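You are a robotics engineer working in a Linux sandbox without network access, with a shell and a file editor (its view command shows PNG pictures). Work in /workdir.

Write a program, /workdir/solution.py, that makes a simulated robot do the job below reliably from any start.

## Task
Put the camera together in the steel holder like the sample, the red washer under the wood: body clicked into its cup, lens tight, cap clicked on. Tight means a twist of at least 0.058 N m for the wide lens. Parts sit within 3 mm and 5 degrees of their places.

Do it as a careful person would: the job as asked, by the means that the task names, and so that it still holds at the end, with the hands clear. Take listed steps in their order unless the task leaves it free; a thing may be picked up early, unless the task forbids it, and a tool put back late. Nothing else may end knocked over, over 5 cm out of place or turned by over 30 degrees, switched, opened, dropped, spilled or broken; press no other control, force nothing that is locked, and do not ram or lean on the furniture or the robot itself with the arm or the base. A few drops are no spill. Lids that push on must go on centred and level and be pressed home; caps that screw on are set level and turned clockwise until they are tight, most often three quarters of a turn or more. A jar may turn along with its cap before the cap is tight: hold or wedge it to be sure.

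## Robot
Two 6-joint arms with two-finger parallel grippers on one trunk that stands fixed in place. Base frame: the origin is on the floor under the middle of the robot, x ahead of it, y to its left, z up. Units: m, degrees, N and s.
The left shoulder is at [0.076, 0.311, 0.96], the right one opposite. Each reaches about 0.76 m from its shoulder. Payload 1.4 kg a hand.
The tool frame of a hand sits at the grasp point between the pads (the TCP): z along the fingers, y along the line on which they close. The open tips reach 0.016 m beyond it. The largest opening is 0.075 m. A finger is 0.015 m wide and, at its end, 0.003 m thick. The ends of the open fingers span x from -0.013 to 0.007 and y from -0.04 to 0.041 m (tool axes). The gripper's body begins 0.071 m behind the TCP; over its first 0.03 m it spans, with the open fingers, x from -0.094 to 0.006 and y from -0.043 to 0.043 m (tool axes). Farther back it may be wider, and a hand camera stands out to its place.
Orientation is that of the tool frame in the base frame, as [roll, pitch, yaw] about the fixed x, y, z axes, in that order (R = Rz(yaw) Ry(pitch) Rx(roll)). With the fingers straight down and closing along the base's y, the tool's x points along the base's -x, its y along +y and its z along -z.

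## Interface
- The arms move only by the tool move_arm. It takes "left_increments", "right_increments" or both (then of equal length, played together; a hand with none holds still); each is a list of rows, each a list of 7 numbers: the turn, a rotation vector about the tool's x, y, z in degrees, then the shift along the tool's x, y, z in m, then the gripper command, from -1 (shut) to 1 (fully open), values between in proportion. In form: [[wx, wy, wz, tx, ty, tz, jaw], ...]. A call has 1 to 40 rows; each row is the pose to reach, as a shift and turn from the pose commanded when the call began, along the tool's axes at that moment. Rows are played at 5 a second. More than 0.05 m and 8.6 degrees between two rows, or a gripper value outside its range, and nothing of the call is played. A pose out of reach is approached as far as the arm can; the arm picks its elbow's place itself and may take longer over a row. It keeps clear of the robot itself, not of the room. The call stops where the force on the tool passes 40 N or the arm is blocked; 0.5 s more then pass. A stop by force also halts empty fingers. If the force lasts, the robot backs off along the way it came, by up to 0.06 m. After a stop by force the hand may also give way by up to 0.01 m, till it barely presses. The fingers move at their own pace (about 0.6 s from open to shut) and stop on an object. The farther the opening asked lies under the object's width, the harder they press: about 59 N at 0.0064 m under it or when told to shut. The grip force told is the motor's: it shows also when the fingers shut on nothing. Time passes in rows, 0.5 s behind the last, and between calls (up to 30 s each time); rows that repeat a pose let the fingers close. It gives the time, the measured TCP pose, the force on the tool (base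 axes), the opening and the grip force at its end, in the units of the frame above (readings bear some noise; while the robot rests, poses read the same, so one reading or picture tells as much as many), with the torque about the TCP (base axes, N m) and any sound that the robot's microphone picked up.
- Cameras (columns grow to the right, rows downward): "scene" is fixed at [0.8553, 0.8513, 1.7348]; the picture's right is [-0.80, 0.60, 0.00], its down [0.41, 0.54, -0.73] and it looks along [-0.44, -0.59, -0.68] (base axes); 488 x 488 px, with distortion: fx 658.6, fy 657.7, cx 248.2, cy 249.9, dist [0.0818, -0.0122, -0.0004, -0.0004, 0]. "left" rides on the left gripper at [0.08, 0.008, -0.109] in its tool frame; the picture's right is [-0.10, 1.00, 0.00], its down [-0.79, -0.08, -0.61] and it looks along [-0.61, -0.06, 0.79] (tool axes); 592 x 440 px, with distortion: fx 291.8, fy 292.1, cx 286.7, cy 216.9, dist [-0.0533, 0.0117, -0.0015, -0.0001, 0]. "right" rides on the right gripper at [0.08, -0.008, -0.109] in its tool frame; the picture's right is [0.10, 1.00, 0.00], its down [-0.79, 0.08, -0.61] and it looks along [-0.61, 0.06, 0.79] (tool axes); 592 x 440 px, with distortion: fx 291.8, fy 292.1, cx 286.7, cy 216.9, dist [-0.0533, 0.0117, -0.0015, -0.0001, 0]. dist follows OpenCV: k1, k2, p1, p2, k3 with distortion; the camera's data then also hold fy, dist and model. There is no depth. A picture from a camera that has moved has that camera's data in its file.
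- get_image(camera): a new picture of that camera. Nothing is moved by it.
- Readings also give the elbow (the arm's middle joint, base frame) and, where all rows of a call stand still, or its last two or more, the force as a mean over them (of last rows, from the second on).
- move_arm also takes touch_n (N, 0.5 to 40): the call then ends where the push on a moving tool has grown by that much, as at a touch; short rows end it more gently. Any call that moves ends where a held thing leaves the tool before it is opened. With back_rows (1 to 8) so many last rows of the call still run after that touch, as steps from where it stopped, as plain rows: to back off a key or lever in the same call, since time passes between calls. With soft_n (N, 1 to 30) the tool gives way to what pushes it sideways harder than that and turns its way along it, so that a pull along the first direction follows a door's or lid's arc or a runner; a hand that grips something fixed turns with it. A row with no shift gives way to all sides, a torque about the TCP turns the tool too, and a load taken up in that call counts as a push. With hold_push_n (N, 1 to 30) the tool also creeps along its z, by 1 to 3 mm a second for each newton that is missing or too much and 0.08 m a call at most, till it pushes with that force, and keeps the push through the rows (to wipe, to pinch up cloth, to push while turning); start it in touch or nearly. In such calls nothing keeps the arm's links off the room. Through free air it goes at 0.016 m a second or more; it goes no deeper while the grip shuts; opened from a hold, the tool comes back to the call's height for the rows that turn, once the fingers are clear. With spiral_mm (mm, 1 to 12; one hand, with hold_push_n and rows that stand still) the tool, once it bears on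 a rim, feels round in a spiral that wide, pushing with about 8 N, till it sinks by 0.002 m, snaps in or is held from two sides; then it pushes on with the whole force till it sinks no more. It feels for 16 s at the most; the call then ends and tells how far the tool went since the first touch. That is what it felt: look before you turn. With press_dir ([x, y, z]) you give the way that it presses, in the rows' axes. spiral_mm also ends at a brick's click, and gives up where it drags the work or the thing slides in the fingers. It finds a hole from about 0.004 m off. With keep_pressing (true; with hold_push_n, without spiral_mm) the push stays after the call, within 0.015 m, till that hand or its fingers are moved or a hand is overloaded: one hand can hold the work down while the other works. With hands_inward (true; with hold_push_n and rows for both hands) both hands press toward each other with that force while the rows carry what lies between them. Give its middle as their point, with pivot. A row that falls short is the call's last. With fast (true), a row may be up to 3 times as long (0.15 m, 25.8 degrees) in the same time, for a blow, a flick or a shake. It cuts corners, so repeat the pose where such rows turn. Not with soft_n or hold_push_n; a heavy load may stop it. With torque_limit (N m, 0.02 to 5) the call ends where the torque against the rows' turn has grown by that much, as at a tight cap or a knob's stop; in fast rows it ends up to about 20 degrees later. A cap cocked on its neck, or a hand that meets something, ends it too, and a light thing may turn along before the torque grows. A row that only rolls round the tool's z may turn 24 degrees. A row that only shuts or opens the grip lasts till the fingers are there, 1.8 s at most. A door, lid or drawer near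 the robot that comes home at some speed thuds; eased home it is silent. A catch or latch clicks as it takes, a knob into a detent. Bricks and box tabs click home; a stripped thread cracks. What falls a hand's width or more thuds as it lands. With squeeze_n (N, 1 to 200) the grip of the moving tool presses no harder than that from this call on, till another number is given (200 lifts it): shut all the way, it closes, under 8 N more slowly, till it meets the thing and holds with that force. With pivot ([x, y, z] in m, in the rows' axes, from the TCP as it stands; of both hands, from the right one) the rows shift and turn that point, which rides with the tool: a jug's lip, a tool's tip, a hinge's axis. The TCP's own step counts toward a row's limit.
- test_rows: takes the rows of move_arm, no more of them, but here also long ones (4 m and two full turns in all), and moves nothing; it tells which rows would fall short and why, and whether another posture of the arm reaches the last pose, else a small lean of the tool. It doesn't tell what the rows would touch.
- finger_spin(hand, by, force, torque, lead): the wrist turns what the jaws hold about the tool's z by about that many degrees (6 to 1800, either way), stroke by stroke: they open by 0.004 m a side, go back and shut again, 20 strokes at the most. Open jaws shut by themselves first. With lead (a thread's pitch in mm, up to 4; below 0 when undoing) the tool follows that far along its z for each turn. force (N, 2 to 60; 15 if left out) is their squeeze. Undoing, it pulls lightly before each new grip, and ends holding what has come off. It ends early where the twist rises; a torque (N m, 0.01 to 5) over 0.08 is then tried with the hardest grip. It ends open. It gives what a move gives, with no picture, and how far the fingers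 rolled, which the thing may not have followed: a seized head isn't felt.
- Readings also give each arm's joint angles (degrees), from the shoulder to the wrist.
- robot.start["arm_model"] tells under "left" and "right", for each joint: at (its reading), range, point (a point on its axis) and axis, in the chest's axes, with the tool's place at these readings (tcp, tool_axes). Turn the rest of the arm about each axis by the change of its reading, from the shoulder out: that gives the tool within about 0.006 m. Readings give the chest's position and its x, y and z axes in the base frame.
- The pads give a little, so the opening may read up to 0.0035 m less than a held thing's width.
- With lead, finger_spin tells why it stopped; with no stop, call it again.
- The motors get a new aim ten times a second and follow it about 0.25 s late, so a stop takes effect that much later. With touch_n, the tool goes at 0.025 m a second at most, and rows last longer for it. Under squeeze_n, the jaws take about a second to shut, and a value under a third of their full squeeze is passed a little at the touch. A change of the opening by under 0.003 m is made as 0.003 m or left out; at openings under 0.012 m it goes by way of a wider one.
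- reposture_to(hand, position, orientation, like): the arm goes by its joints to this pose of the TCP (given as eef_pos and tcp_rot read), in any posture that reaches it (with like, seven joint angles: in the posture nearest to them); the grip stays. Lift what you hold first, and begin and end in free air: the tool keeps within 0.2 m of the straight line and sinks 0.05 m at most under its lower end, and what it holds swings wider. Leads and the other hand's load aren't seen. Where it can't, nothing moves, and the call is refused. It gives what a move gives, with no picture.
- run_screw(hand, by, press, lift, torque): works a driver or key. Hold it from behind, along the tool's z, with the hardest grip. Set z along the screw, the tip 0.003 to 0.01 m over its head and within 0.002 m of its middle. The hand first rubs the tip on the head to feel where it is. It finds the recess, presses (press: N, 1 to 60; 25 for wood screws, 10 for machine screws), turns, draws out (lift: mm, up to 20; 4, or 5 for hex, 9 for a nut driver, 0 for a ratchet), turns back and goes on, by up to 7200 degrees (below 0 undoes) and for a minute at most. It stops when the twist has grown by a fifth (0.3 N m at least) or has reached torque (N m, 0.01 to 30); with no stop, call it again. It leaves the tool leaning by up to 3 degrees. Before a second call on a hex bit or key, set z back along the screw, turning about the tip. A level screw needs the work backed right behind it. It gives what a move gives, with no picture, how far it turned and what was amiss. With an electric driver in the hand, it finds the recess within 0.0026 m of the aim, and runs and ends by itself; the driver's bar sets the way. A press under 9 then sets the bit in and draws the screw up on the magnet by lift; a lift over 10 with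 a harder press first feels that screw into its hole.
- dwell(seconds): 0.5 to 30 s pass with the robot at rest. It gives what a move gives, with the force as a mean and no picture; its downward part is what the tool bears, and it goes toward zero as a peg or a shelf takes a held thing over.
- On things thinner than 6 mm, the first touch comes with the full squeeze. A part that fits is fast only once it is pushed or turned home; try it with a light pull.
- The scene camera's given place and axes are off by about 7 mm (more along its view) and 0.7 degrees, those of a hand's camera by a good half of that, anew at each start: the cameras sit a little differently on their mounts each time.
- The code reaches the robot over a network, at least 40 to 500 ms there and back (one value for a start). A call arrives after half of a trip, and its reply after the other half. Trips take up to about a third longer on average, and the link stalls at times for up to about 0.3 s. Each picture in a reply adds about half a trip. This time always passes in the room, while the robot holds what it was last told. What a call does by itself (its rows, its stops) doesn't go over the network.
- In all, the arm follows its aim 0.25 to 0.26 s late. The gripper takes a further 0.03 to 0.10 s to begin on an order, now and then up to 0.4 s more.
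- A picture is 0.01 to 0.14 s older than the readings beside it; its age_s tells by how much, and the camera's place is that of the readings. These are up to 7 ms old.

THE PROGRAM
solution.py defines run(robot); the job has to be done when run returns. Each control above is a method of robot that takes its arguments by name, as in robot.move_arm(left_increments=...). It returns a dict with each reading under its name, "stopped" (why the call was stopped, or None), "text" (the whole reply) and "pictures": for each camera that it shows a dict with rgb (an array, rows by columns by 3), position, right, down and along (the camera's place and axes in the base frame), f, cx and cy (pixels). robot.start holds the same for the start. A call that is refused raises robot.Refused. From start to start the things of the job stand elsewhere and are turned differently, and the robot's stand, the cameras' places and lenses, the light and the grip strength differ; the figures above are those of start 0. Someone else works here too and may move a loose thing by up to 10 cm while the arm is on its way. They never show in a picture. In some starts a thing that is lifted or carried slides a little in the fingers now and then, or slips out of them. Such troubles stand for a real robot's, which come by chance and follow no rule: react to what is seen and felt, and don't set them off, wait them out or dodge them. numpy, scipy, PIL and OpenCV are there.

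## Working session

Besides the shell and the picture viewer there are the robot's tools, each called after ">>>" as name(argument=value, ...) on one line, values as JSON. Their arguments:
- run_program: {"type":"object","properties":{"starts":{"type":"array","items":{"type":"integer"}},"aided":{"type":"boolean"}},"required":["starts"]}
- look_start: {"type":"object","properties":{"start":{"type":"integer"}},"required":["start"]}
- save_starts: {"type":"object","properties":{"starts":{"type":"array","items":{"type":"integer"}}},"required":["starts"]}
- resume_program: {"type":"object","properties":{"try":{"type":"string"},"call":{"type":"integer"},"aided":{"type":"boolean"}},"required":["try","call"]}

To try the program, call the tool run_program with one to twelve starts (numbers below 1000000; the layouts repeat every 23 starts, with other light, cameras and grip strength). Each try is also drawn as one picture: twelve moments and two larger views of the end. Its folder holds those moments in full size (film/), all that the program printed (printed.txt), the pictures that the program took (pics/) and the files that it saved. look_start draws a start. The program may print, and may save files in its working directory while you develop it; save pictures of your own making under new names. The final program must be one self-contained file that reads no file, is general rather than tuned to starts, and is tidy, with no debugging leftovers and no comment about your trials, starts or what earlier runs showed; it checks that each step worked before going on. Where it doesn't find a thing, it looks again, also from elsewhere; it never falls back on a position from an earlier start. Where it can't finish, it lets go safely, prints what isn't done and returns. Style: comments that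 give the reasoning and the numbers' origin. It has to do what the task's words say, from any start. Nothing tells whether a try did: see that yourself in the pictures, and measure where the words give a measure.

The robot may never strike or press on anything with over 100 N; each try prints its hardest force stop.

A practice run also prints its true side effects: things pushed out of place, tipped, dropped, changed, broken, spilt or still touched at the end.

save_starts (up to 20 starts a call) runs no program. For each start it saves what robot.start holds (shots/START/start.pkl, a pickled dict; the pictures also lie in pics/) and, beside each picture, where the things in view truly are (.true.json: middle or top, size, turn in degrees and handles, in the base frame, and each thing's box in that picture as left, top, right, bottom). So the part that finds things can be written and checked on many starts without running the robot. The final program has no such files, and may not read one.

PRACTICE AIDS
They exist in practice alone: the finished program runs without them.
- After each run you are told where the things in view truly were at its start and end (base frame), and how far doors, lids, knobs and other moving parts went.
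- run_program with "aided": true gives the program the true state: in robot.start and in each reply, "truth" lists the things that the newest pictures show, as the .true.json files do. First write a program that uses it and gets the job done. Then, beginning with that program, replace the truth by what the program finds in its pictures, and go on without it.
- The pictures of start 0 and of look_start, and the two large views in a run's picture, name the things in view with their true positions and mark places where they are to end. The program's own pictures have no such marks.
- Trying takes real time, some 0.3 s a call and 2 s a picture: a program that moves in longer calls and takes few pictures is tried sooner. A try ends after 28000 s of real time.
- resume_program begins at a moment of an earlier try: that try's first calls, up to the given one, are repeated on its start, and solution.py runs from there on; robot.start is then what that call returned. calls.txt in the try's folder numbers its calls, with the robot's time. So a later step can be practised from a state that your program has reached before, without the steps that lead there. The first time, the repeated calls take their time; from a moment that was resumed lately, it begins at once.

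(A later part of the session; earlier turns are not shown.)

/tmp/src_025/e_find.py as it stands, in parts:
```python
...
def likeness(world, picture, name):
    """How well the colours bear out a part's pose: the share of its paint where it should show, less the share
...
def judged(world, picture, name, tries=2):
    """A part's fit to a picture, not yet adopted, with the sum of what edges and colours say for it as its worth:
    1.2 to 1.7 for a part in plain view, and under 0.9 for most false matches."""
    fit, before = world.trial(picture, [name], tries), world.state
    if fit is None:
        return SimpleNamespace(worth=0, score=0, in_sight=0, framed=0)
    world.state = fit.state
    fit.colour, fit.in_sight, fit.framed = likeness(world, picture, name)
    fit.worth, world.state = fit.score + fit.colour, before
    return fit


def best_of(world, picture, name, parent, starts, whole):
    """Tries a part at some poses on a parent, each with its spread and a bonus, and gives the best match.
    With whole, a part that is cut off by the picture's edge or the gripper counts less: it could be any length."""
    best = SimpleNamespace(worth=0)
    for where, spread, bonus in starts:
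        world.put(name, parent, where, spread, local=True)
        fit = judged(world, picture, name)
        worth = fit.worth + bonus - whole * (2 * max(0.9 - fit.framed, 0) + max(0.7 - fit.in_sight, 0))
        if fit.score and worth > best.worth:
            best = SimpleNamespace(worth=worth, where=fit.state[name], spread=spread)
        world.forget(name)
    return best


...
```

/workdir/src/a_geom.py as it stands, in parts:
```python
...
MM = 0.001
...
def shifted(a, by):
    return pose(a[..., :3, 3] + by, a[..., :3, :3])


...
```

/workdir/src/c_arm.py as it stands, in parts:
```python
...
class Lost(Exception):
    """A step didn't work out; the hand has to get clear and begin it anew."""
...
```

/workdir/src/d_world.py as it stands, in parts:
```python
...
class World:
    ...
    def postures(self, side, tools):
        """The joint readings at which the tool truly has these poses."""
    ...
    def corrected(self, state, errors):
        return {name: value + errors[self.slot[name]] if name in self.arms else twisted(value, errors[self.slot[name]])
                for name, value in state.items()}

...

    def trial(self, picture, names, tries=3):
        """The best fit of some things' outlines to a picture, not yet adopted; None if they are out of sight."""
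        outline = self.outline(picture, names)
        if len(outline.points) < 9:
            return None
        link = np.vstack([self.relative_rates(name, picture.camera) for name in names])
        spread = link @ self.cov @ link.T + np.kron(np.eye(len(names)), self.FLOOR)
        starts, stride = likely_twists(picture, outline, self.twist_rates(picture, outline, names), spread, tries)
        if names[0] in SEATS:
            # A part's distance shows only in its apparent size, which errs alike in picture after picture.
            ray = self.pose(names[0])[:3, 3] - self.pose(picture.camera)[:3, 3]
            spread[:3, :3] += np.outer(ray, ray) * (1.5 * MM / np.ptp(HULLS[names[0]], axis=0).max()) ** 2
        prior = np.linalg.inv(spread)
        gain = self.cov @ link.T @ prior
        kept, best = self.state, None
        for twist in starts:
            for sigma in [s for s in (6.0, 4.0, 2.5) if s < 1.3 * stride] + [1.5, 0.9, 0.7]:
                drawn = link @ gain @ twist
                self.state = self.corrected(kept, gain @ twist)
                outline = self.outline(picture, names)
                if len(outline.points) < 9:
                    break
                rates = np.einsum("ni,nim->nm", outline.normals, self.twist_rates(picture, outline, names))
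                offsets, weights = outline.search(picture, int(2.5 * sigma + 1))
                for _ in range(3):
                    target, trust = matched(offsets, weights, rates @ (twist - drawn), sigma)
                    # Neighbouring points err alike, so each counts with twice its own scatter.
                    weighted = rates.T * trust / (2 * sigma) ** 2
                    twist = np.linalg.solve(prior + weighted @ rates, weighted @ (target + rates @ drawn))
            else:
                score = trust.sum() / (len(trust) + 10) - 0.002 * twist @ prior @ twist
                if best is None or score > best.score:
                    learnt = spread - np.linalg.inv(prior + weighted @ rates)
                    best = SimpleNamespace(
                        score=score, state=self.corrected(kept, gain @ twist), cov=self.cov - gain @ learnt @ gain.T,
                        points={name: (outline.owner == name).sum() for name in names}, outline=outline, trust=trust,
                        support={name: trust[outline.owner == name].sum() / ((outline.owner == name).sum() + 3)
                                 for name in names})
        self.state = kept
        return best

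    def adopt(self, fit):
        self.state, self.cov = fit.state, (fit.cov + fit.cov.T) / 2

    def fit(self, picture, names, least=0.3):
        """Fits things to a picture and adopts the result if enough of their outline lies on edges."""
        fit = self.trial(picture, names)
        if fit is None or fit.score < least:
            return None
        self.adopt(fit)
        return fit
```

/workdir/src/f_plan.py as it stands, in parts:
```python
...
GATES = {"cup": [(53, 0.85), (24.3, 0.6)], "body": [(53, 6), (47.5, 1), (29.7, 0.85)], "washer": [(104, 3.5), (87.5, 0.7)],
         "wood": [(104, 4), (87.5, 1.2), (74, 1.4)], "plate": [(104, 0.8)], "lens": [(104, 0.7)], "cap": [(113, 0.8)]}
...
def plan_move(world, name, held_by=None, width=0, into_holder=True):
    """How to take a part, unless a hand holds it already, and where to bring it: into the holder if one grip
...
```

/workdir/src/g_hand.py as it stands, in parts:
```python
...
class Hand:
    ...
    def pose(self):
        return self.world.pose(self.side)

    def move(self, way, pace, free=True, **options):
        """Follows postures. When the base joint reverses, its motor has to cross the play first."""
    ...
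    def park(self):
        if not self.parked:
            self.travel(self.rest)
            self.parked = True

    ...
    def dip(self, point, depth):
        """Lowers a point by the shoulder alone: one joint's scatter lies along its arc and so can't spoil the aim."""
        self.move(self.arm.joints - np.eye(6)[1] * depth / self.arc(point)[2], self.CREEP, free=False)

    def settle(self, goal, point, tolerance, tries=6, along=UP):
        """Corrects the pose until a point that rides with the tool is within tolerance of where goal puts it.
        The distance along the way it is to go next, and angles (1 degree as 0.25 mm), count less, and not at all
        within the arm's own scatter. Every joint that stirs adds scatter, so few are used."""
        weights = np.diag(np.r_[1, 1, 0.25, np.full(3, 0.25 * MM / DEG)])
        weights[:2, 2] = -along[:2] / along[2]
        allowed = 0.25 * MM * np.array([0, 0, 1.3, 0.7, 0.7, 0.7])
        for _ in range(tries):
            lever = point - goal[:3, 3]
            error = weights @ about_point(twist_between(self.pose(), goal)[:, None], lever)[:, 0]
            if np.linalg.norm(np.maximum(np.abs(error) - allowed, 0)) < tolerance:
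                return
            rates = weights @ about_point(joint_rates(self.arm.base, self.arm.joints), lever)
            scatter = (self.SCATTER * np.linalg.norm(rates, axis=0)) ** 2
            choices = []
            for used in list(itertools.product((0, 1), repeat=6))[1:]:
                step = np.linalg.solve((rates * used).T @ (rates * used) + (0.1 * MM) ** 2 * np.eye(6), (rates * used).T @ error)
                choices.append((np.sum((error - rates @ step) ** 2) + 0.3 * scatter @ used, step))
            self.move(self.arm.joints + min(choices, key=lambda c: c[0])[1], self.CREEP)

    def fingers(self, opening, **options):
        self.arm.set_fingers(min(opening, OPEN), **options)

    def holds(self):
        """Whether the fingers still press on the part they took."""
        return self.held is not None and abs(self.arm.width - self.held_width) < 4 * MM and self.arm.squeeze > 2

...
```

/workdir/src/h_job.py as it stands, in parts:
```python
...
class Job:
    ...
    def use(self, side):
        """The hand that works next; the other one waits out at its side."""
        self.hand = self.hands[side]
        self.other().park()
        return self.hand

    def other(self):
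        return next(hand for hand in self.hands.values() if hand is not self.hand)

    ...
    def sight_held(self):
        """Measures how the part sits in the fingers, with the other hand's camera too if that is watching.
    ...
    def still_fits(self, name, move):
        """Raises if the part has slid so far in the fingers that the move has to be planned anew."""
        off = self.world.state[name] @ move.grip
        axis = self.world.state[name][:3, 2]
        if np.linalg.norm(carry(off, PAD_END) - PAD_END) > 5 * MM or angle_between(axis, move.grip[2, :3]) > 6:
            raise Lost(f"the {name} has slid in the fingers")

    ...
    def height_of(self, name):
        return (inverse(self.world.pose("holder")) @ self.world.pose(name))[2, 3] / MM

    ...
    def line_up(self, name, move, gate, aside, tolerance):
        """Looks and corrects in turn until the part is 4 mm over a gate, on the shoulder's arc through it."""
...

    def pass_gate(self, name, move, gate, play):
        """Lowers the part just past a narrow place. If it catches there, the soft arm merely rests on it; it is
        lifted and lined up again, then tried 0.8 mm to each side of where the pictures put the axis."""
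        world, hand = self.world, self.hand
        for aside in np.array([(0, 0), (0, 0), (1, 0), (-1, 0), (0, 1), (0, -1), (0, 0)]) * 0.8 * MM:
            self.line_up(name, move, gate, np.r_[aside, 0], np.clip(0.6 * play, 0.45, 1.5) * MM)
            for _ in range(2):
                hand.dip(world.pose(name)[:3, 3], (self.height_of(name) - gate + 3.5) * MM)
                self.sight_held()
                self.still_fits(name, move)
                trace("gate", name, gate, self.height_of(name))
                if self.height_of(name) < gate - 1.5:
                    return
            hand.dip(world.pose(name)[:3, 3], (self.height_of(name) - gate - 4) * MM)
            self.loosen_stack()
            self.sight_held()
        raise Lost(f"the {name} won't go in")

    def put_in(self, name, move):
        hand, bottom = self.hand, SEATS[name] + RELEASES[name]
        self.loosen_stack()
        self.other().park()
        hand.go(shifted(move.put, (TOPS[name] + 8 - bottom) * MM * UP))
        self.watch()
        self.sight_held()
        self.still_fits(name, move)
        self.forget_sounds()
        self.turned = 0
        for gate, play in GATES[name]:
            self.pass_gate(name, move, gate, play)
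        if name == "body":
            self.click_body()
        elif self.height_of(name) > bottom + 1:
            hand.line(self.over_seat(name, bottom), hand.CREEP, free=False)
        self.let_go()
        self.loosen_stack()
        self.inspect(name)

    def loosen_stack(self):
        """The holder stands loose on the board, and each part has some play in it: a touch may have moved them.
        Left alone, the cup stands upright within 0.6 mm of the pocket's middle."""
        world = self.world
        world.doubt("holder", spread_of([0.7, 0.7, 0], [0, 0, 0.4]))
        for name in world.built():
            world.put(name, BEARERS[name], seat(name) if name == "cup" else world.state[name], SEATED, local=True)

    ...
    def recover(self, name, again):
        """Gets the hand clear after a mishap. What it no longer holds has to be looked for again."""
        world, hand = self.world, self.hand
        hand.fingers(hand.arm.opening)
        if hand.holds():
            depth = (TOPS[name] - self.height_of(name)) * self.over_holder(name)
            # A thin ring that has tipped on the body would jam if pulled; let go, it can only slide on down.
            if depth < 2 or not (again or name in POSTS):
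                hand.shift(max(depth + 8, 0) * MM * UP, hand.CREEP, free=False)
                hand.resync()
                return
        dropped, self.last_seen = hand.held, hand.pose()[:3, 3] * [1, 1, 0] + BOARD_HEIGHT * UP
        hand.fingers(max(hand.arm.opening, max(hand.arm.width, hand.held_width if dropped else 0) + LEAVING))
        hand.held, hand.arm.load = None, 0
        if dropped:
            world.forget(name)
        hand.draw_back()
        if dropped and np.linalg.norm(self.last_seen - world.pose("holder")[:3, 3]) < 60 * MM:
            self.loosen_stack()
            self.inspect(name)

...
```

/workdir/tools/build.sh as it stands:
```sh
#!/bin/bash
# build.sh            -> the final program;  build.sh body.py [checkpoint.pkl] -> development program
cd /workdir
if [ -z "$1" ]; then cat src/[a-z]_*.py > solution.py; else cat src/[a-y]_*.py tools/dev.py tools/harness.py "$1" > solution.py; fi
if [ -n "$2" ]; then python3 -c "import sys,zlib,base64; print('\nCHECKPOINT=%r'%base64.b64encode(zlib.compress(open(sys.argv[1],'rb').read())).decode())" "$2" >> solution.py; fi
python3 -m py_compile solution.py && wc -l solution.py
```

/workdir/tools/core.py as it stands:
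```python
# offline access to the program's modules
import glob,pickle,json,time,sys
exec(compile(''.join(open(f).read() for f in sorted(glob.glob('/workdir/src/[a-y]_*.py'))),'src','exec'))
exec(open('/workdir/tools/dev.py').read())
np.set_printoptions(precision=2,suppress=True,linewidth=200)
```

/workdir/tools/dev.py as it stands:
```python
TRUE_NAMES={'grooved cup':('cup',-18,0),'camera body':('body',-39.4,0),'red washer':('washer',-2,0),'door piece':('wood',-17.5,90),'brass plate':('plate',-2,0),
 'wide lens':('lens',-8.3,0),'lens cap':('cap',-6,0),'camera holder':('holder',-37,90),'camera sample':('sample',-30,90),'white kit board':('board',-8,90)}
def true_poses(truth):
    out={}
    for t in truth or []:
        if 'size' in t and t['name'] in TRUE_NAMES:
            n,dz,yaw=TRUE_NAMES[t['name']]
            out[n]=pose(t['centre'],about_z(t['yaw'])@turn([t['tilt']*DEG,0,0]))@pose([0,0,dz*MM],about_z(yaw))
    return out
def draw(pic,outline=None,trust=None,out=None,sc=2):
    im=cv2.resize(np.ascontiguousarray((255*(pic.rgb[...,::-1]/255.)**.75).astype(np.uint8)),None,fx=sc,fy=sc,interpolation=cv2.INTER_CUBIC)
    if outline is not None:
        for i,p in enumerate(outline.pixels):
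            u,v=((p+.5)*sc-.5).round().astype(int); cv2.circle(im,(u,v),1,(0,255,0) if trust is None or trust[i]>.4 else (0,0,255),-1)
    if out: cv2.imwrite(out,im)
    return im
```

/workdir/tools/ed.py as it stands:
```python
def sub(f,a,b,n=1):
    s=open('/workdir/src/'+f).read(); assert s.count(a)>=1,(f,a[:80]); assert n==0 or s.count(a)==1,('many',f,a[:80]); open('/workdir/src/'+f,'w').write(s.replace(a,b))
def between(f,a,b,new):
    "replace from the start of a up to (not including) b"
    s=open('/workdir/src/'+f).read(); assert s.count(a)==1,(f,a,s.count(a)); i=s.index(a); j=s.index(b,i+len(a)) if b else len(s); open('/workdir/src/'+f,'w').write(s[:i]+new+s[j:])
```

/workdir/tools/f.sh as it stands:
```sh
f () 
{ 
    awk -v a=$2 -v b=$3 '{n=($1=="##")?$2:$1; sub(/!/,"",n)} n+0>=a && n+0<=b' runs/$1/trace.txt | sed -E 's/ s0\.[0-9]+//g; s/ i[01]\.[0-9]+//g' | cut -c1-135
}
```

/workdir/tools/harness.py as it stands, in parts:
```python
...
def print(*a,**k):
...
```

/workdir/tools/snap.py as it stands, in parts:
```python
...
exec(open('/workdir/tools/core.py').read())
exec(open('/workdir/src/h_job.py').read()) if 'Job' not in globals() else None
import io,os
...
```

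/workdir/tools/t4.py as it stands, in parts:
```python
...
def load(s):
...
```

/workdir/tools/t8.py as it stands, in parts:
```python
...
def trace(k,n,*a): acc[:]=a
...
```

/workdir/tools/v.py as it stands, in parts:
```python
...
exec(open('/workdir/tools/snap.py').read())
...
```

```bash
cd /workdir; . tools/f.sh; python3 -c "
import pickle
L=pickle.load(open('runs/032_start21/log.pkl','rb')); print(L[245][2]['text'][:420])"; f 032_start1 165 362 | grep -v ' gate ' | sed -E 's/\[w[0-9.]+\] \[w[0-9.]+\] \[w[0-9.]+\]//; s/ held wood//' | cut -c1-120
```

```text
time_s: 536.6
left_eef_pos: [0.4899, -0.0026, 1.0049]
left_tcp_rot: [178.9, 32.6, 154.7]
left_wrist_force: [1.4, -1.1, 0.5]
left_wrist_torque: [0.01, -0.01, -0.02]
left_width: 0.0751
left_gripper_force: 0.0
left_joint angles: [36.6, 41.3, 0.0, 45.6, 61.2, 97.2, 9.6]
left_elbow: [0.2159, 0.184, 1.1578]
right_eef_pos: [0.6167, -0.0441, 0.8946]
right_tcp_rot: [-93.4, 6.3, -99.6]
right_wrist_force: [3.5, 2.0, -2.4]
right
165 inspect washer [w1.59] [-0.2 -0.2  0.2  0.   0.  -0. ] T: -1.0 0.0 53.0 t0 y-99 E: -0.5 0.2 52.9 t0 y0
165 plan wood right relay c11.6 w50 take(h67 l39) put(h75 l50)
170 take wood [w1.31] T: -175.0 -234.0 -0.5 t0 y-22 E: -176.9 -233.5 -0.0 t1 y157
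172 take wood [w1.31] T: -175.0 -234.0 -0.5 t0 y-22 E: -176.0 -233.9 -0.2 t0 y157
174 take wood [w1.31] T: -175.0 -234.0 -0.5 t0 y-22 E: -176.1 -234.4 -0.3 t1 y157
180 [w1.59] [w1.48] T: -173.0 -235.0 24.5 t0 y-22 E: -174.7 -234.8 23.7 t0 y-23
183 [w1.36] [w1.52] T: -110.8 -42.5 78.0 t90 y17 E: -114.4 -39.0 78.4 t90 y164
## 183 wood: the wood has slid in the fingers
185 plan wood right relay c20.0 w50 take(h74 l49) put(h45 l49)
187 [w1.59] [w1.49] T: -130.7 -75.7 80.0 t90 y-161 E: -110.2 -45.7 79.7 t90 y135
189 [w1.51] [w1.40] T: -126.5 -45.1 59.0 t90 y60 E: -109.1 -48.2 58.6 t90 y134
193 plan wood right final c1.7 w35 take(h-46 l60) put(h-30 l90)
196 take wood [w1.46] T: -115.9 -43.6 55.0 t90 y38 E: -105.7 -47.5 54.9 t89 y135
198 take wood [w1.35] T: -115.9 -43.6 55.0 t90 y38 E: -106.8 -47.6 55.0 t90 y135
200 take wood [w1.37] T: -115.9 -43.6 55.0 t90 y38 E: -106.4 -47.9 54.9 t90 y135
205 [w1.15] [w1.05] T: -130.2 -47.4 79.0 t90 y89 E: -106.2 -47.4 78.1 t90 y-45
208 watch -69.7 -22.1
212  T: 1.0 -1.0 111.5 t0 y180 E: -0.3 0.2 113.0 t0 y-0
215  T: 0.0 -1.0 106.5 t0 y180 E: -0.7 -0.0 107.8 t0 y-0
218  T: 0.0 -2.0 100.5 t0 y180 E: -1.5 -0.8 101.7 t0 y-0
221  T: 0.7 -1.0 89.5 t1 y180 E: -0.2 0.4 90.8 t0 y-0
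224  T: -0.3 -1.0 86.5 t1 y180 E: -1.1 -0.3 87.4 t1 y-0
227  T: 0.0 -1.0 86.5 t0 y180 E: -1.0 -0.2 87.9 t0 y-0
230  T: 0.0 -1.0 89.5 t0 y180 E: -0.9 0.2 90.3 t0 y-0
233  T: 1.0 0.0 90.5 t0 y180 E: -0.4 0.9 91.2 t0 y-0
236  T: -0.3 -1.0 86.5 t1 y180 E: -0.8 0.4 87.1 t0 y-0
239  T: 0.0 -1.0 86.5 t0 y180 E: -1.1 0.6 87.2 t0 y-0
242  T: 1.0 0.0 88.5 t0 y180 E: -0.6 1.1 90.1 t0 y-0
245  T: 2.0 0.0 91.5 t0 y180 E: 0.3 1.5 92.3 t0 y-1
248  T: 1.7 0.0 88.5 t1 y179 E: 0.8 1.7 89.9 t0 y-1
251  T: 2.0 0.0 90.5 t0 y179 E: 0.8 1.6 91.4 t0 y-1
254  T: 0.7 -1.0 86.5 t1 y179 E: -0.1 0.6 87.3 t0 y-1
257  T: 1.0 -1.0 86.5 t0 y179 E: -0.2 0.8 87.9 t0 y-1
260  T: 1.0 -1.0 88.5 t0 y179 E: 0.0 0.8 89.2 t0 y-1
264  T: 0.0 0.0 90.5 t0 y180 E: -1.0 1.0 91.7 t0 y-1
267  T: 0.0 -1.0 86.5 t0 y180 E: -1.4 0.5 87.5 t0 y-0
270  T: 0.0 -1.0 85.5 t0 y180 E: -1.8 0.4 86.8 t0 y-0
273  T: 0.0 0.0 87.5 t0 y180 E: -1.2 0.9 88.4 t0 y-0
277  T: 1.0 1.0 90.5 t0 y180 E: 0.1 1.8 91.4 t0 y-1
280  T: 0.7 0.0 86.5 t1 y180 E: -0.6 1.3 87.1 t1 y-1
283  T: -0.3 0.0 84.5 t1 y180 E: -1.1 1.8 85.7 t1 y-1
287  T: 2.0 0.0 78.5 t0 y180 E: 0.6 1.8 79.4 t0 y-1
290  T: 0.7 -1.0 72.5 t1 y180 E: -0.3 1.2 73.8 t1 y-1
293  T: 0.7 -1.0 72.5 t1 y180 E: -0.3 1.1 73.4 t1 y-1
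296  T: 0.7 -1.0 73.5 t1 y180 E: -0.4 1.5 74.4 t1 y-1
299  T: 2.0 -1.0 79.5 t0 y179 E: 0.5 1.4 80.1 t0 y-1
302  T: 1.0 -2.0 73.5 t0 y179 E: -0.7 0.5 73.9 t0 y-1
305  T: 0.0 -2.0 72.5 t0 y179 E: -0.9 0.5 73.3 t0 y-1
308  T: 1.0 -1.0 76.5 t0 y179 E: -0.2 1.3 77.7 t1 y-1
311  T: 2.0 -1.0 77.5 t0 y178 E: 0.8 1.1 78.1 t0 y-2
314  T: 1.0 -2.0 73.5 t0 y178 E: 0.1 0.8 74.5 t0 y-2
317  T: 1.0 -2.0 73.5 t0 y178 E: 0.2 0.8 74.4 t0 y-2
320  T: 1.0 -2.0 75.5 t0 y178 E: -0.3 0.7 76.6 t0 y-2
323  T: 0.0 -2.0 74.5 t0 y178 E: -0.6 0.5 75.7 t0 y-2
326  T: 0.0 -2.0 72.5 t0 y178 E: -0.8 0.3 73.7 t0 y-2
329  T: 1.0 -1.0 76.5 t0 y178 E: -0.2 1.0 77.3 t0 y-2
332  T: 0.0 -2.0 73.5 t0 y178 E: -0.6 0.7 74.6 t0 y-2
335  T: 0.0 -2.0 71.5 t0 y178 E: -1.4 0.6 72.7 t0 y-2
338  T: -0.3 -1.0 75.5 t1 y178 E: -0.7 1.6 76.1 t0 y-2
342  T: 1.0 -2.0 76.5 t0 y179 E: -0.3 1.2 77.9 t0 y-1
348  T: 1.0 -3.0 77.5 t0 y179 E: -0.2 -0.0 78.0 t0 y-1
351  T: 0.0 -3.0 74.5 t0 y179 E: -0.7 -0.4 75.7 t0 y-1
354  T: -0.3 -3.0 70.5 t1 y179 E: -1.4 -0.9 71.8 t1 y-1
358 inspect wood [w1.26] [-0.1 -0.   0.1  0.   0.   0.2] T: 0.0 -1.0 57.5 t0 y180 E: -0.6 0.3 57.5 t0 y0
358 plan plate left final c3.0 w46 take(h-54 l50) put(h-31 l49)
   !359 right hand out of reach, approached as far as the arm can: row 11 (row 11: the arm would meet the other arm; sho
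## 359 plate: out of reach
362 plan plate left final c3.0 w46 take(h-54 l50) put(h-31 l49)
```

```bash
cd /workdir; export OMP_NUM_THREADS=1; python3 - <<'E'
exec(open('/workdir/tools/ed.py').read())
sub('h_job.py','''        """The hand that works next; the other one waits out at its side."""
        self.hand = self.hands[side]
''','''        """The hand that works next; the other one waits out at its side. A watching hand came last and leaves first."""
        self.other().park()
        self.hand = self.hands[side]
''')
sub('h_job.py','''            self.pass_gate(name, move, gate, play)
''','''            self.pass_gate(name, move, gate, play)
        self.other().park()
''')
sub('h_job.py','''        hand.fingers(hand.arm.opening)
        if hand.holds():
''','''        self.other().park()
        hand.fingers(hand.arm.opening)
        if hand.holds():
''')
sub('g_hand.py','''    def settle(self''','''    def rub(self, depth, radius):
        """Spirals out to a radius and back, led down by depth: a part that rests on a rim sinks where it fits."""
        angles = np.linspace(0, 4 * np.pi, 33)
        radii = radius * np.minimum(np.minimum(angles, angles[::-1]) / np.pi, 1)
        way = self.world.postures(self.side, shifted(self.pose(), np.c_[radii * np.cos(angles), radii * np.sin(angles), -depth + 0 * angles]))
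        way[:, 0] += np.sign(np.gradient(way[:, 0])) * self.arm.PLAY - self.arm.lag
        self.move(way, self.CREEP / 2, free=False)

    def settle(self''')
E
cat > tools/ck.py <<'E'
# ck.py RUN CALL : checkpoint /tmp/ck.pkl from the snapshot at that picture call
import pickle,sys
S=pickle.load(open('/workdir/runs/%s/snaps.pkl'%sys.argv[1],'rb'))
open('/tmp/ck.pkl','wb').write(next(x[3] for x in S if x[0]==int(sys.argv[2])))
E
cat > /tmp/body.py <<'E'
def body(job,r):
    name=job.hand.held; hand=job.hand; w=job.world; w.mishaps=[]
    job.sight_held(); move=plan_move(w,name,hand.side,hand.held_width)
    for gate,play in [g for g in GATES[name] if g[0]<job.height_of(name)+4]:
      for aside in [(0,0),(1.2,0),(0,-1.2),(-1.2,0),(0,1.2)]:
        hand.dip(w.pose(name)[:3,3],(job.height_of(name)-gate-4)*MM); job.loosen_stack(); job.sight_held()
        job.line_up(name,move,gate,np.r_[aside,0]*MM,0.6*MM)
        hand.dip(w.pose(name)[:3,3],(job.height_of(name)-gate+4.5)*MM); job.sight_held()
        trace('DIP',name,gate,aside)
        if job.height_of(name)>gate-2.5:
            hand.rub(5*MM,2*MM); job.loosen_stack(); job.sight_held(); trace('RUB',name,gate,r.T['holder'][:2,3]*1e3)
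E
python3 tools/ck.py 032_start1 227; tools/build.sh /tmp/body.py /tmp/ck.pkl
```

```text
2127 solution.py
```

>>> resume_program(try="032_start1", call=227, aided=true)

```text
start 1: the program ran to its end; ended at 846 s after 178 calls; force stops 0; side effects: dc door is still touched; picture: runs/033_start1/film.png
truly, at the start (base frame, m): grooved cup middle [0.431, 0.081, 0.776], turned 41.0 degrees; red washer middle [0.49, 0.165, 0.767], turned -90.0 degrees; door piece middle [0.43, -0.274, 0.775], turned -112.0 degrees; brass plate middle [0.585, 0.17, 0.767], turned -90.0 degrees; camera body middle [0.43, 0.141, 0.772], turned -60.0 degrees; wide lens middle [0.545, 0.085, 0.766], turned 13.0 degrees; lens cap middle [0.416, -0.021, 0.763], turned 6.0 degrees; white kit board middle [0.545, -0.04, 0.766], turned -90.0 degrees; camera sample middle [0.593, -0.23, 0.788], turned -90.0 degrees; camera holder middle [0.605, -0.04, 0.795], turned -90.0 degrees
truly, at the end (base frame, m): grooved cup middle [0.605, -0.041, 0.788], turned -41.0 degrees; door piece middle [0.604, -0.042, 0.84], turned 90.0 degrees; brass plate middle [0.585, 0.17, 0.767], turned -90.0 degrees; camera body middle [0.605, -0.042, 0.823], turned 90.0 degrees; wide lens middle [0.545, 0.085, 0.766], turned 13.0 degrees; lens cap middle [0.415, -0.021, 0.762], turned 6.0 degrees; camera holder middle [0.605, -0.04, 0.795], turned -90.0 degrees; white kit board middle [0.545, -0.04, 0.766], turned -90.0 degrees; camera sample middle [0.593, -0.23, 0.788], turned -90.0 degrees; usb cable middle [0.837, 0.033, 0.755]; camera antenna middle [0.838, 0.1, 0.817], turned to 1.3 degrees (shut 0.0, open 90.0); fisheye lens middle [0.851, 0.108, 0.835], turned -90.0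 degrees; focus ring middle [0.851, 0.108, 0.824], turned to 60.0 degrees (shut 0.0, open 120.0); big usb plug middle [0.853, 0.067, 0.754], turned -19.0 degrees; door camera middle [0.851, 0.108, 0.792], turned -152.0 degrees; rear cover middle [0.851, 0.108, 0.768], turned -152.0 degrees
truly, parts that move: left mouse button turns from 0 (shut) to 2 (open) degrees: -0 at the start, -0 to -0 on the way, -0 at the end; scroll wheel turns from 0 (shut) to 360 (open) degrees: -0 at the start, -0 to -0 on the way, -0 at the end; right mouse button turns from 0 (shut) to 2 (open) degrees: -0 at the start, -0 to -0 on the way, -0 at the end; camera antenna turns from 0 (shut) to 90 (open) degrees: 1.3 at the start, 1.3 to 1.3 on the way, 1.3 at the end; down arrow key slides from 0 (shut) to 2 (open) mm: -0 at the start, -0 to -0 on the way, -0 at the end; left arrow key slides from 0 (shut) to 2 (open) mm: -0 at the start, -0 to -0 on the way, -0 at the end; right alt key slides from 0 (shut) to 2 (open) mm: -0 at the start, -0 to -0 on the way, -0 at the end; space key slides from 0 (shut) to 2 (open) mm: -0 at the start, -0 to -0 on the way, -0 at the end
```

```bash
cd /workdir; grep -E 'DIP|RUB|Err|File|!' runs/033_start1/trace.txt | cut -c1-130
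```

```text
238 DIP wood 87.5 (0, 0) T: -0.3 -1.0 81.5 t1 y180 E: -1.7 0.3 82.6 t1 y-0
250 DIP wood 87.5 (1.2, 0) T: 2.0 -1.0 87.5 t0 y179 E: 0.4 0.8 88.4 t0 y-2
254 RUB wood 87.5 [605. -40.] T: 0.0 -1.0 77.5 t0 y179 E: -1.7 1.1 78.3 t0 y-1
281 DIP wood 87.5 (0, -1.2) T: 1.0 -3.0 88.5 t0 y180 E: -0.2 -1.3 89.3 t0 y-1
285 RUB wood 87.5 [605. -40.] T: -1.0 -1.0 81.5 t0 y180 E: -2.4 1.6 82.6 t0 y-0
301 DIP wood 87.5 (-1.2, 0) T: -1.0 -3.0 86.5 t0 y179 E: -2.1 -0.1 87.4 t0 y-2
305 RUB wood 87.5 [605. -40.] T: -2.0 -3.0 79.5 t0 y179 E: -2.9 -1.0 80.2 t0 y-2
315 DIP wood 87.5 (0, 1.2) T: 0.7 -1.0 83.5 t1 y179 E: -0.5 1.3 84.4 t1 y-1
329 DIP wood 74 (0, 0) T: 0.0 -2.0 73.5 t0 y178 E: -1.2 0.0 74.0 t1 y-2
333 RUB wood 74 [605. -40.] T: -1.3 -1.0 70.5 t1 y178 E: -1.6 1.0 71.8 t1 y-2
351 DIP wood 74 (1.2, 0) T: 0.7 -2.0 72.5 t1 y178 E: 0.6 0.3 73.5 t1 y-2
355 RUB wood 74 [605. -40.] T: -1.3 -1.0 67.5 t1 y178 E: -1.9 1.9 68.5 t1 y-2
366 DIP wood 74 (0, -1.2) T: 1.0 -3.0 73.5 t0 y178 E: 0.1 -0.9 74.6 t1 y-2
370 RUB wood 74 [605. -40.] T: 0.0 0.0 70.5 t0 y178 E: -1.1 2.0 71.2 t0 y-1
383 DIP wood 74 (-1.2, 0) T: 0.0 -3.0 74.5 t0 y179 E: -1.5 0.0 75.0 t0 y-1
387 RUB wood 74 [605. -40.] T: -2.3 0.0 69.5 t1 y179 E: -2.8 2.3 70.6 t1 y-1
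401 DIP wood 74 (0, 1.2) T: 0.7 -2.0 70.5 t1 y180 E: -0.8 1.0 71.7 t1 y0
405 RUB wood 74 [605. -40.] T: -1.3 -2.0 64.5 t1 y180 E: -2.0 0.3 65.9 t1 y0
```

```bash
cd /workdir; export OMP_NUM_THREADS=1; python3 - <<'E'
exec(open('/workdir/tools/ed.py').read())
between('h_job.py','    def pass_gate(self','    def put_in(self','''    def pass_gate(self, name, move, gate, play):
        """Lowers the part just past a narrow place. If it catches there, the soft arm merely rests on it, and rubs
        round by as much as the pictures may err (2 mm). Failing that it is lifted and tried a little to each side."""
        world, hand = self.world, self.hand

        def is_through():
            self.sight_held()
            self.still_fits(name, move)
            trace("gate", name, gate, self.height_of(name))
            return self.height_of(name) < gate - 2

        for aside in np.array([(0, 0), (0, 0), (1, 0), (-1, 0), (0, 1), (0, -1)]) * 1.5 * MM:
            self.line_up(name, move, gate, np.r_[aside, 0], np.clip(0.6 * play, 0.6, 1.5) * MM)
            hand.dip(world.pose(name)[:3, 3], (self.height_of(name) - gate + 4.5) * MM)
            if is_through():
                return
            hand.rub((self.height_of(name) - gate + 4.5) * MM, 2 * MM)
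            self.loosen_stack()
            if is_through():
                return
            hand.dip(world.pose(name)[:3, 3], (self.height_of(name) - gate - 4) * MM)
            self.sight_held()
        raise Lost(f"the {name} won't go in")

''')
E
. tools/f.sh; f 032_start22 183 212 | cut -c1-120; f 032_start22 106 124| cut -c1-120; f 032_start14 106 117| cut -c1-120;  f 032_start0 112 126| cut -c1-120; f 032_start5 104 119| cut -c1-120
```

```text
183 inspect body [w1.63] [-0.  -0.   0.3  0.   0.  -0. ] T: 1.0 0.0 25.6 t0 y90 E: 0.0 -0.1 25.3 t0 y90
183 plan washer left final c1.6 w38 take(h-67 l51) put(h-22 l50)
187 take washer [w1.55] T: -115.0 205.0 7.0 t0 y-90 E: -114.5 205.2 7.6 t0 y-0
189 take washer [w1.45] T: -115.0 205.0 7.0 t0 y-90 E: -114.9 205.9 7.3 t1 y-0
191 take washer [w1.38] T: -115.0 205.0 7.0 t0 y-90 E: -115.1 205.9 7.2 t0 y-0
194 held washer [w1.35] [w1.37] T: -111.9 205.0 35.0 t3 y-89 E: -111.2 204.5 35.0 t3 y-67
195 watch -26.6 63.3
199 held washer [w2.16] [w1.94] [w1.98] T: 2.1 -1.9 115.0 t3 y-45 E: 8.9 -5.1 114.5 t3 y-23
## 199 washer: the washer has slid in the fingers
201 plan washer left final c3.0 w37 take(h-23 l51) put(h2 l50)
204 watch -3.6 73.3
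208 held washer [w2.06] [w2.45] [w0.23] T: -8.0 -1.0 113.0 t0 y-22 E: -8.4 -1.3 113.6 t1 y-1
## 208 washer: the washer has slid in the fingers
210 plan washer left final c11.0 w37 take(h2 l50) put(h-42 l51)
106 inspect cup [w1.46] [ 0.1  0.1  0.6  0.   0.  -0. ] T: 1.0 0.0 12.0 t0 y97 E: 0.1 0.1 12.6 t0 y-0
106 plan body left final c9.3 w22 take(h-51 l43) put(h-40 l80)
110 take body [w1.32] T: 6.6 88.5 18.8 t97 y152 E: 7.7 88.4 19.3 t97 y152
112 take body [w1.33] T: 6.6 88.5 18.8 t97 y152 E: 7.2 88.2 19.3 t97 y153
114 take body [w1.34] T: 6.0 88.8 18.8 t97 y151 E: 7.0 88.3 19.3 t97 y153
120 held body [w1.36] [w1.38] T: 11.9 83.5 42.8 t100 y147 E: 12.6 83.2 43.8 t100 y150
## 120 body: the body has slid in the fingers
122 plan body left relay c16.6 w20 take(h-51 l45) put(h-18 l43)
124 held body [w1.47] [w1.38] T: -89.4 70.9 41.8 t97 y178 E: -89.1 71.4 42.7 t97 y179
106 plan body left final c0.6 w22 take(h75 l27) put(h-0 l70)
108 take body [w1.31] T: -142.9 127.8 18.8 t97 y-15 E: -143.9 127.7 19.1 t97 y-15
110 take body [w1.35] T: -142.9 127.8 18.8 t97 y-15 E: -143.4 128.3 19.3 t97 y-15
112 take body [w1.25] T: -142.9 127.8 18.8 t97 y-15 E: -143.4 128.4 19.3 t97 y-15
115 held body [w1.24] [w1.47] T: -143.8 128.1 29.7 t91 y-15 E: -143.7 128.9 32.2 t91 y-15
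## 115 body: the body has slid in the fingers
117 plan body left final c0.3 w22 take(h74 l27) put(h-0 l64)
112 inspect cup [w1.51] [ 0.1 -0.3  0.6  0.   0.   0. ] T: 1.0 -1.0 12.0 t0 y-46 E: 0.1 -0.3 12.6 t0 y0
112 plan body right final c0.7 w22 take(h-19 l32) put(h-0 l65)
117 take body [w1.43] T: -123.0 89.3 18.8 t97 y-109 E: -122.4 90.1 19.2 t97 y-109
119 take body [w1.43] T: -123.0 89.3 18.8 t97 y-109 E: -121.6 88.9 19.4 t97 y-109
121 take body [w1.18] T: -123.0 89.3 18.8 t97 y-109 E: -121.9 89.8 19.5 t97 y-109
124 held body [w1.27] [w1.36] T: -122.8 87.2 23.3 t89 y-109 E: -122.9 88.0 30.2 t88 y-109
## 124 body: the body has slid in the fingers
126 plan body right final c0.4 w22 take(h-21 l32) put(h-0 l56)
104 plan body left final c4.6 w22 take(h71 l47) put(h-40 l80)
107 take body [w1.15] T: -150.4 101.1 22.5 t107 y-76 E: -152.0 101.5 26.3 t108 y-76
109 take body [w1.19] T: -150.4 101.1 22.5 t107 y-76 E: -150.7 100.5 24.4 t108 y-76
111 take body [w1.19] T: -150.4 101.1 22.5 t107 y-76 E: -150.7 100.9 24.3 t108 y-76
117 held body [w1.42] [w1.37] T: -149.3 102.5 44.5 t107 y-77 E: -149.3 103.1 46.0 t107 y-77
## 117 body: the body has slid in the fingers
119 plan body left relay c16.3 w21 take(h70 l46) put(h-38 l44)
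```

```bash
cd /workdir; export OMP_NUM_THREADS=1; python3 tools/v.py 032_start22 washer 198 199 208; R=$(cd runs; ls -d 032_start*); (python3 tools/t8.py washer $R > /tmp/w0.txt; python3 tools/t8.py lens $R >> /tmp/w0.txt) &  python3 tools/t8.py plate $R > /tmp/p0.txt; python3 tools/t8.py cap $R >> /tmp/p0.txt; wait; cat /tmp/w0.txt /tmp/p0.txt | grep -E 'rms|max ([2-9]|1[0-9.][0-9.]{2}|1\.[5-9])'
```

```text
198 left camera w1.42 s0.60 i0.88 T washer 2.1 -1.9 115.0 t3.0 y-45 E washer 3.4 -2.6 115.4 t3.2 y-23
199 right camera w1.10 s0.36 i0.22 T washer 2.1 -1.9 115.0 t3.0 y-45 E washer 3.3 -2.6 115.4 t3.1 y-23
208 right camera w0.56 s0.27 i0.36 T washer -8.0 -1.0 113.0 t0.0 y-22 E washer 0.2 -1.4 112.4 t0.2 y-1
032_start22 10 mean [ 0.5 -0.1  0.2] sd [2.1 1.1 0.5] max 6.8
washer 58 rms [1.1, 0.65, 0.45]
lens 29 rms [0.37, 0.39, 0.83]
plate 27 rms [0.52, 0.43, 0.67]
032_start7 4 mean [-0.7  1.   0.8] sd [0.4 0.5 0.1] max 1.5
cap 24 rms [0.81, 0.57, 0.92]
```

View /workdir/view/a.png

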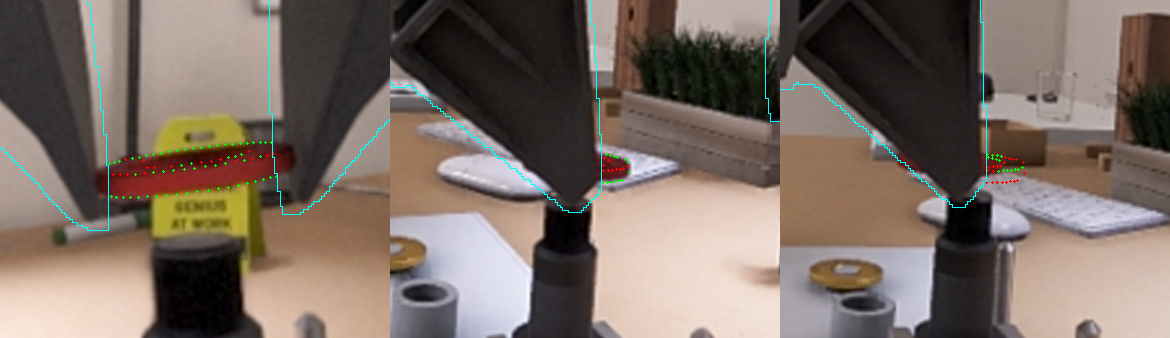

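```bash
cd /workdir; export OMP_NUM_THREADS=1; python3 - <<'E'
exec(open('/workdir/tools/ed.py').read())
sub('d_world.py','''    def trial(self, picture, names, tries=3):
        """The best fit of some things' outlines to a picture, not yet adopted; None if they are out of sight."""
        outline = self.outline(picture, names)
        if len(outline.points) < 9:
            return None
''','''    def trials(self, picture, names, tries=3):
        """A few fits of some things' outlines to a picture, not yet adopted; none if they are out of sight."""
        outline = self.outline(picture, names)
        if len(outline.points) < 9:
            return []
''')
sub('d_world.py','kept, best = self.state, None','kept, fits = self.state, []')
between('d_world.py','''                score = trust.sum() / (len(trust) + 10)''','    def adopt(','''                learnt = spread - np.linalg.inv(prior + weighted @ rates)
                fits.append(SimpleNamespace(score=trust.sum() / (len(trust) + 10) - 0.002 * twist @ prior @ twist,
                                            state=self.corrected(kept, gain @ twist), cov=self.cov - gain @ learnt @ gain.T,
                                            outline=outline, trust=trust))
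        self.state = kept
        return fits

''')
between('d_world.py','''        fit = self.trial(picture, names)''',None,'''        fit = max(self.trials(picture, names), key=lambda fit: fit.score, default=None)
        if fit is None or fit.score < least:
            return None
        self.adopt(fit)
        return fit
''')
between('e_find.py','''    fit, before = world.trial(picture, [name], tries), world.state''','def best_of','''    fits, before = world.trials(picture, [name], tries), world.state
    for fit in fits:
        world.state = fit.state
        colour, fit.in_sight, fit.framed = likeness(world, picture, name)
        fit.worth = fit.score + colour
    world.state = before
    return max(fits, key=lambda fit: fit.worth, default=SimpleNamespace(worth=0, score=0, in_sight=0, framed=0))


''')
E
grep -n 'support\|\.points\[name\|\.trial(' src/*.py tools/snap.py tools/dev.py tools/t5.py; (python3 tools/t8.py washer 031_start7 032_start22 032_start0 032_start14 > /tmp/w0.txt) &  python3 tools/t8.py plate 031_start7 032_start22 032_start0 > /tmp/p0.txt;  wait; cat /tmp/w0.txt /tmp/p0.txt
```

```text
031_start7 32 mean [ 2.1  0.9 -0.8] sd [2.3 1.2 1.2] max 6.2
032_start22 10 mean [-0.3  0.3  0.4] sd [0.5 0.4 0.5] max 1.3
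032_start0 11 mean [-0.5  0.3  0.4] sd [0.4 0.3 0.2] max 1.2
032_start14 9 mean [-0.8  0.7  0.1] sd [0.3 0.2 0.3] max 1.3
washer 62 rms [2.3, 1.17, 1.07]
031_start7 21 mean [ 3.1  3.9 -0.4] sd [2.1 3.  0.6] max 9.8
032_start22 5 mean [-0.5  0.5  0.7] sd [0.2 0.3 0.3] max 1.0
032_start0 3 mean [-0.8  0.1  0.4] sd [0.2 0.3 0.2] max 0.9
plate 29 rms [3.22, 4.2, 0.73]
```

```bash
cd /workdir; export OMP_NUM_THREADS=1; cat > tools/jumps.py <<'E'
# things that jumped between two truth reports while no finger was pressing
exec(open('/workdir/tools/core.py').read())
for d in sorted(sum((glob.glob('/workdir/runs/%s_start*'%a) for a in sys.argv[1:]),[])):
    try: L=pickle.load(open(d+'/log.pkl','rb'))
    except Exception: continue
    T={}; last={}; sq=0
    for i,(n,k,o,c) in enumerate(L):
        if max(o.get('left_gripper_force',0),o.get('right_gripper_force',0))>3: sq=i
        for t in o.get('truth') or []:
            nm=t.get('name'); p=np.array(t.get('middle') or t.get('top'))
            if nm in T and np.linalg.norm(p-T[nm][0])>0.012 and (sq<last[nm] or nm in('camera holder','camera sample','white kit board')):
                print(d.split('/')[-1],last[nm]+1,i+1,nm,((p-T[nm][0])*1e3).round(),'turn',T[nm][1],t.get('turn_deg',t.get('turn')))
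            T[nm]=(p,t.get('turn_deg',t.get('turn'))); last[nm]=i
E
python3 tools/jumps.py 026 028 029 030 031 032 | cut -c1-110
```

```text
Traceback (most recent call last):
  File "/workdir/tools/jumps.py", line 11, in <module>
    if nm in T and np.linalg.norm(p-T[nm][0])>0.012 and (sq<last[nm] or nm in('camera holder','camera sample','white kit board')):
                                  ~^~~~~~~~~
TypeError: unsupported operand type(s) for -: 'NoneType' and 'NoneType'
```

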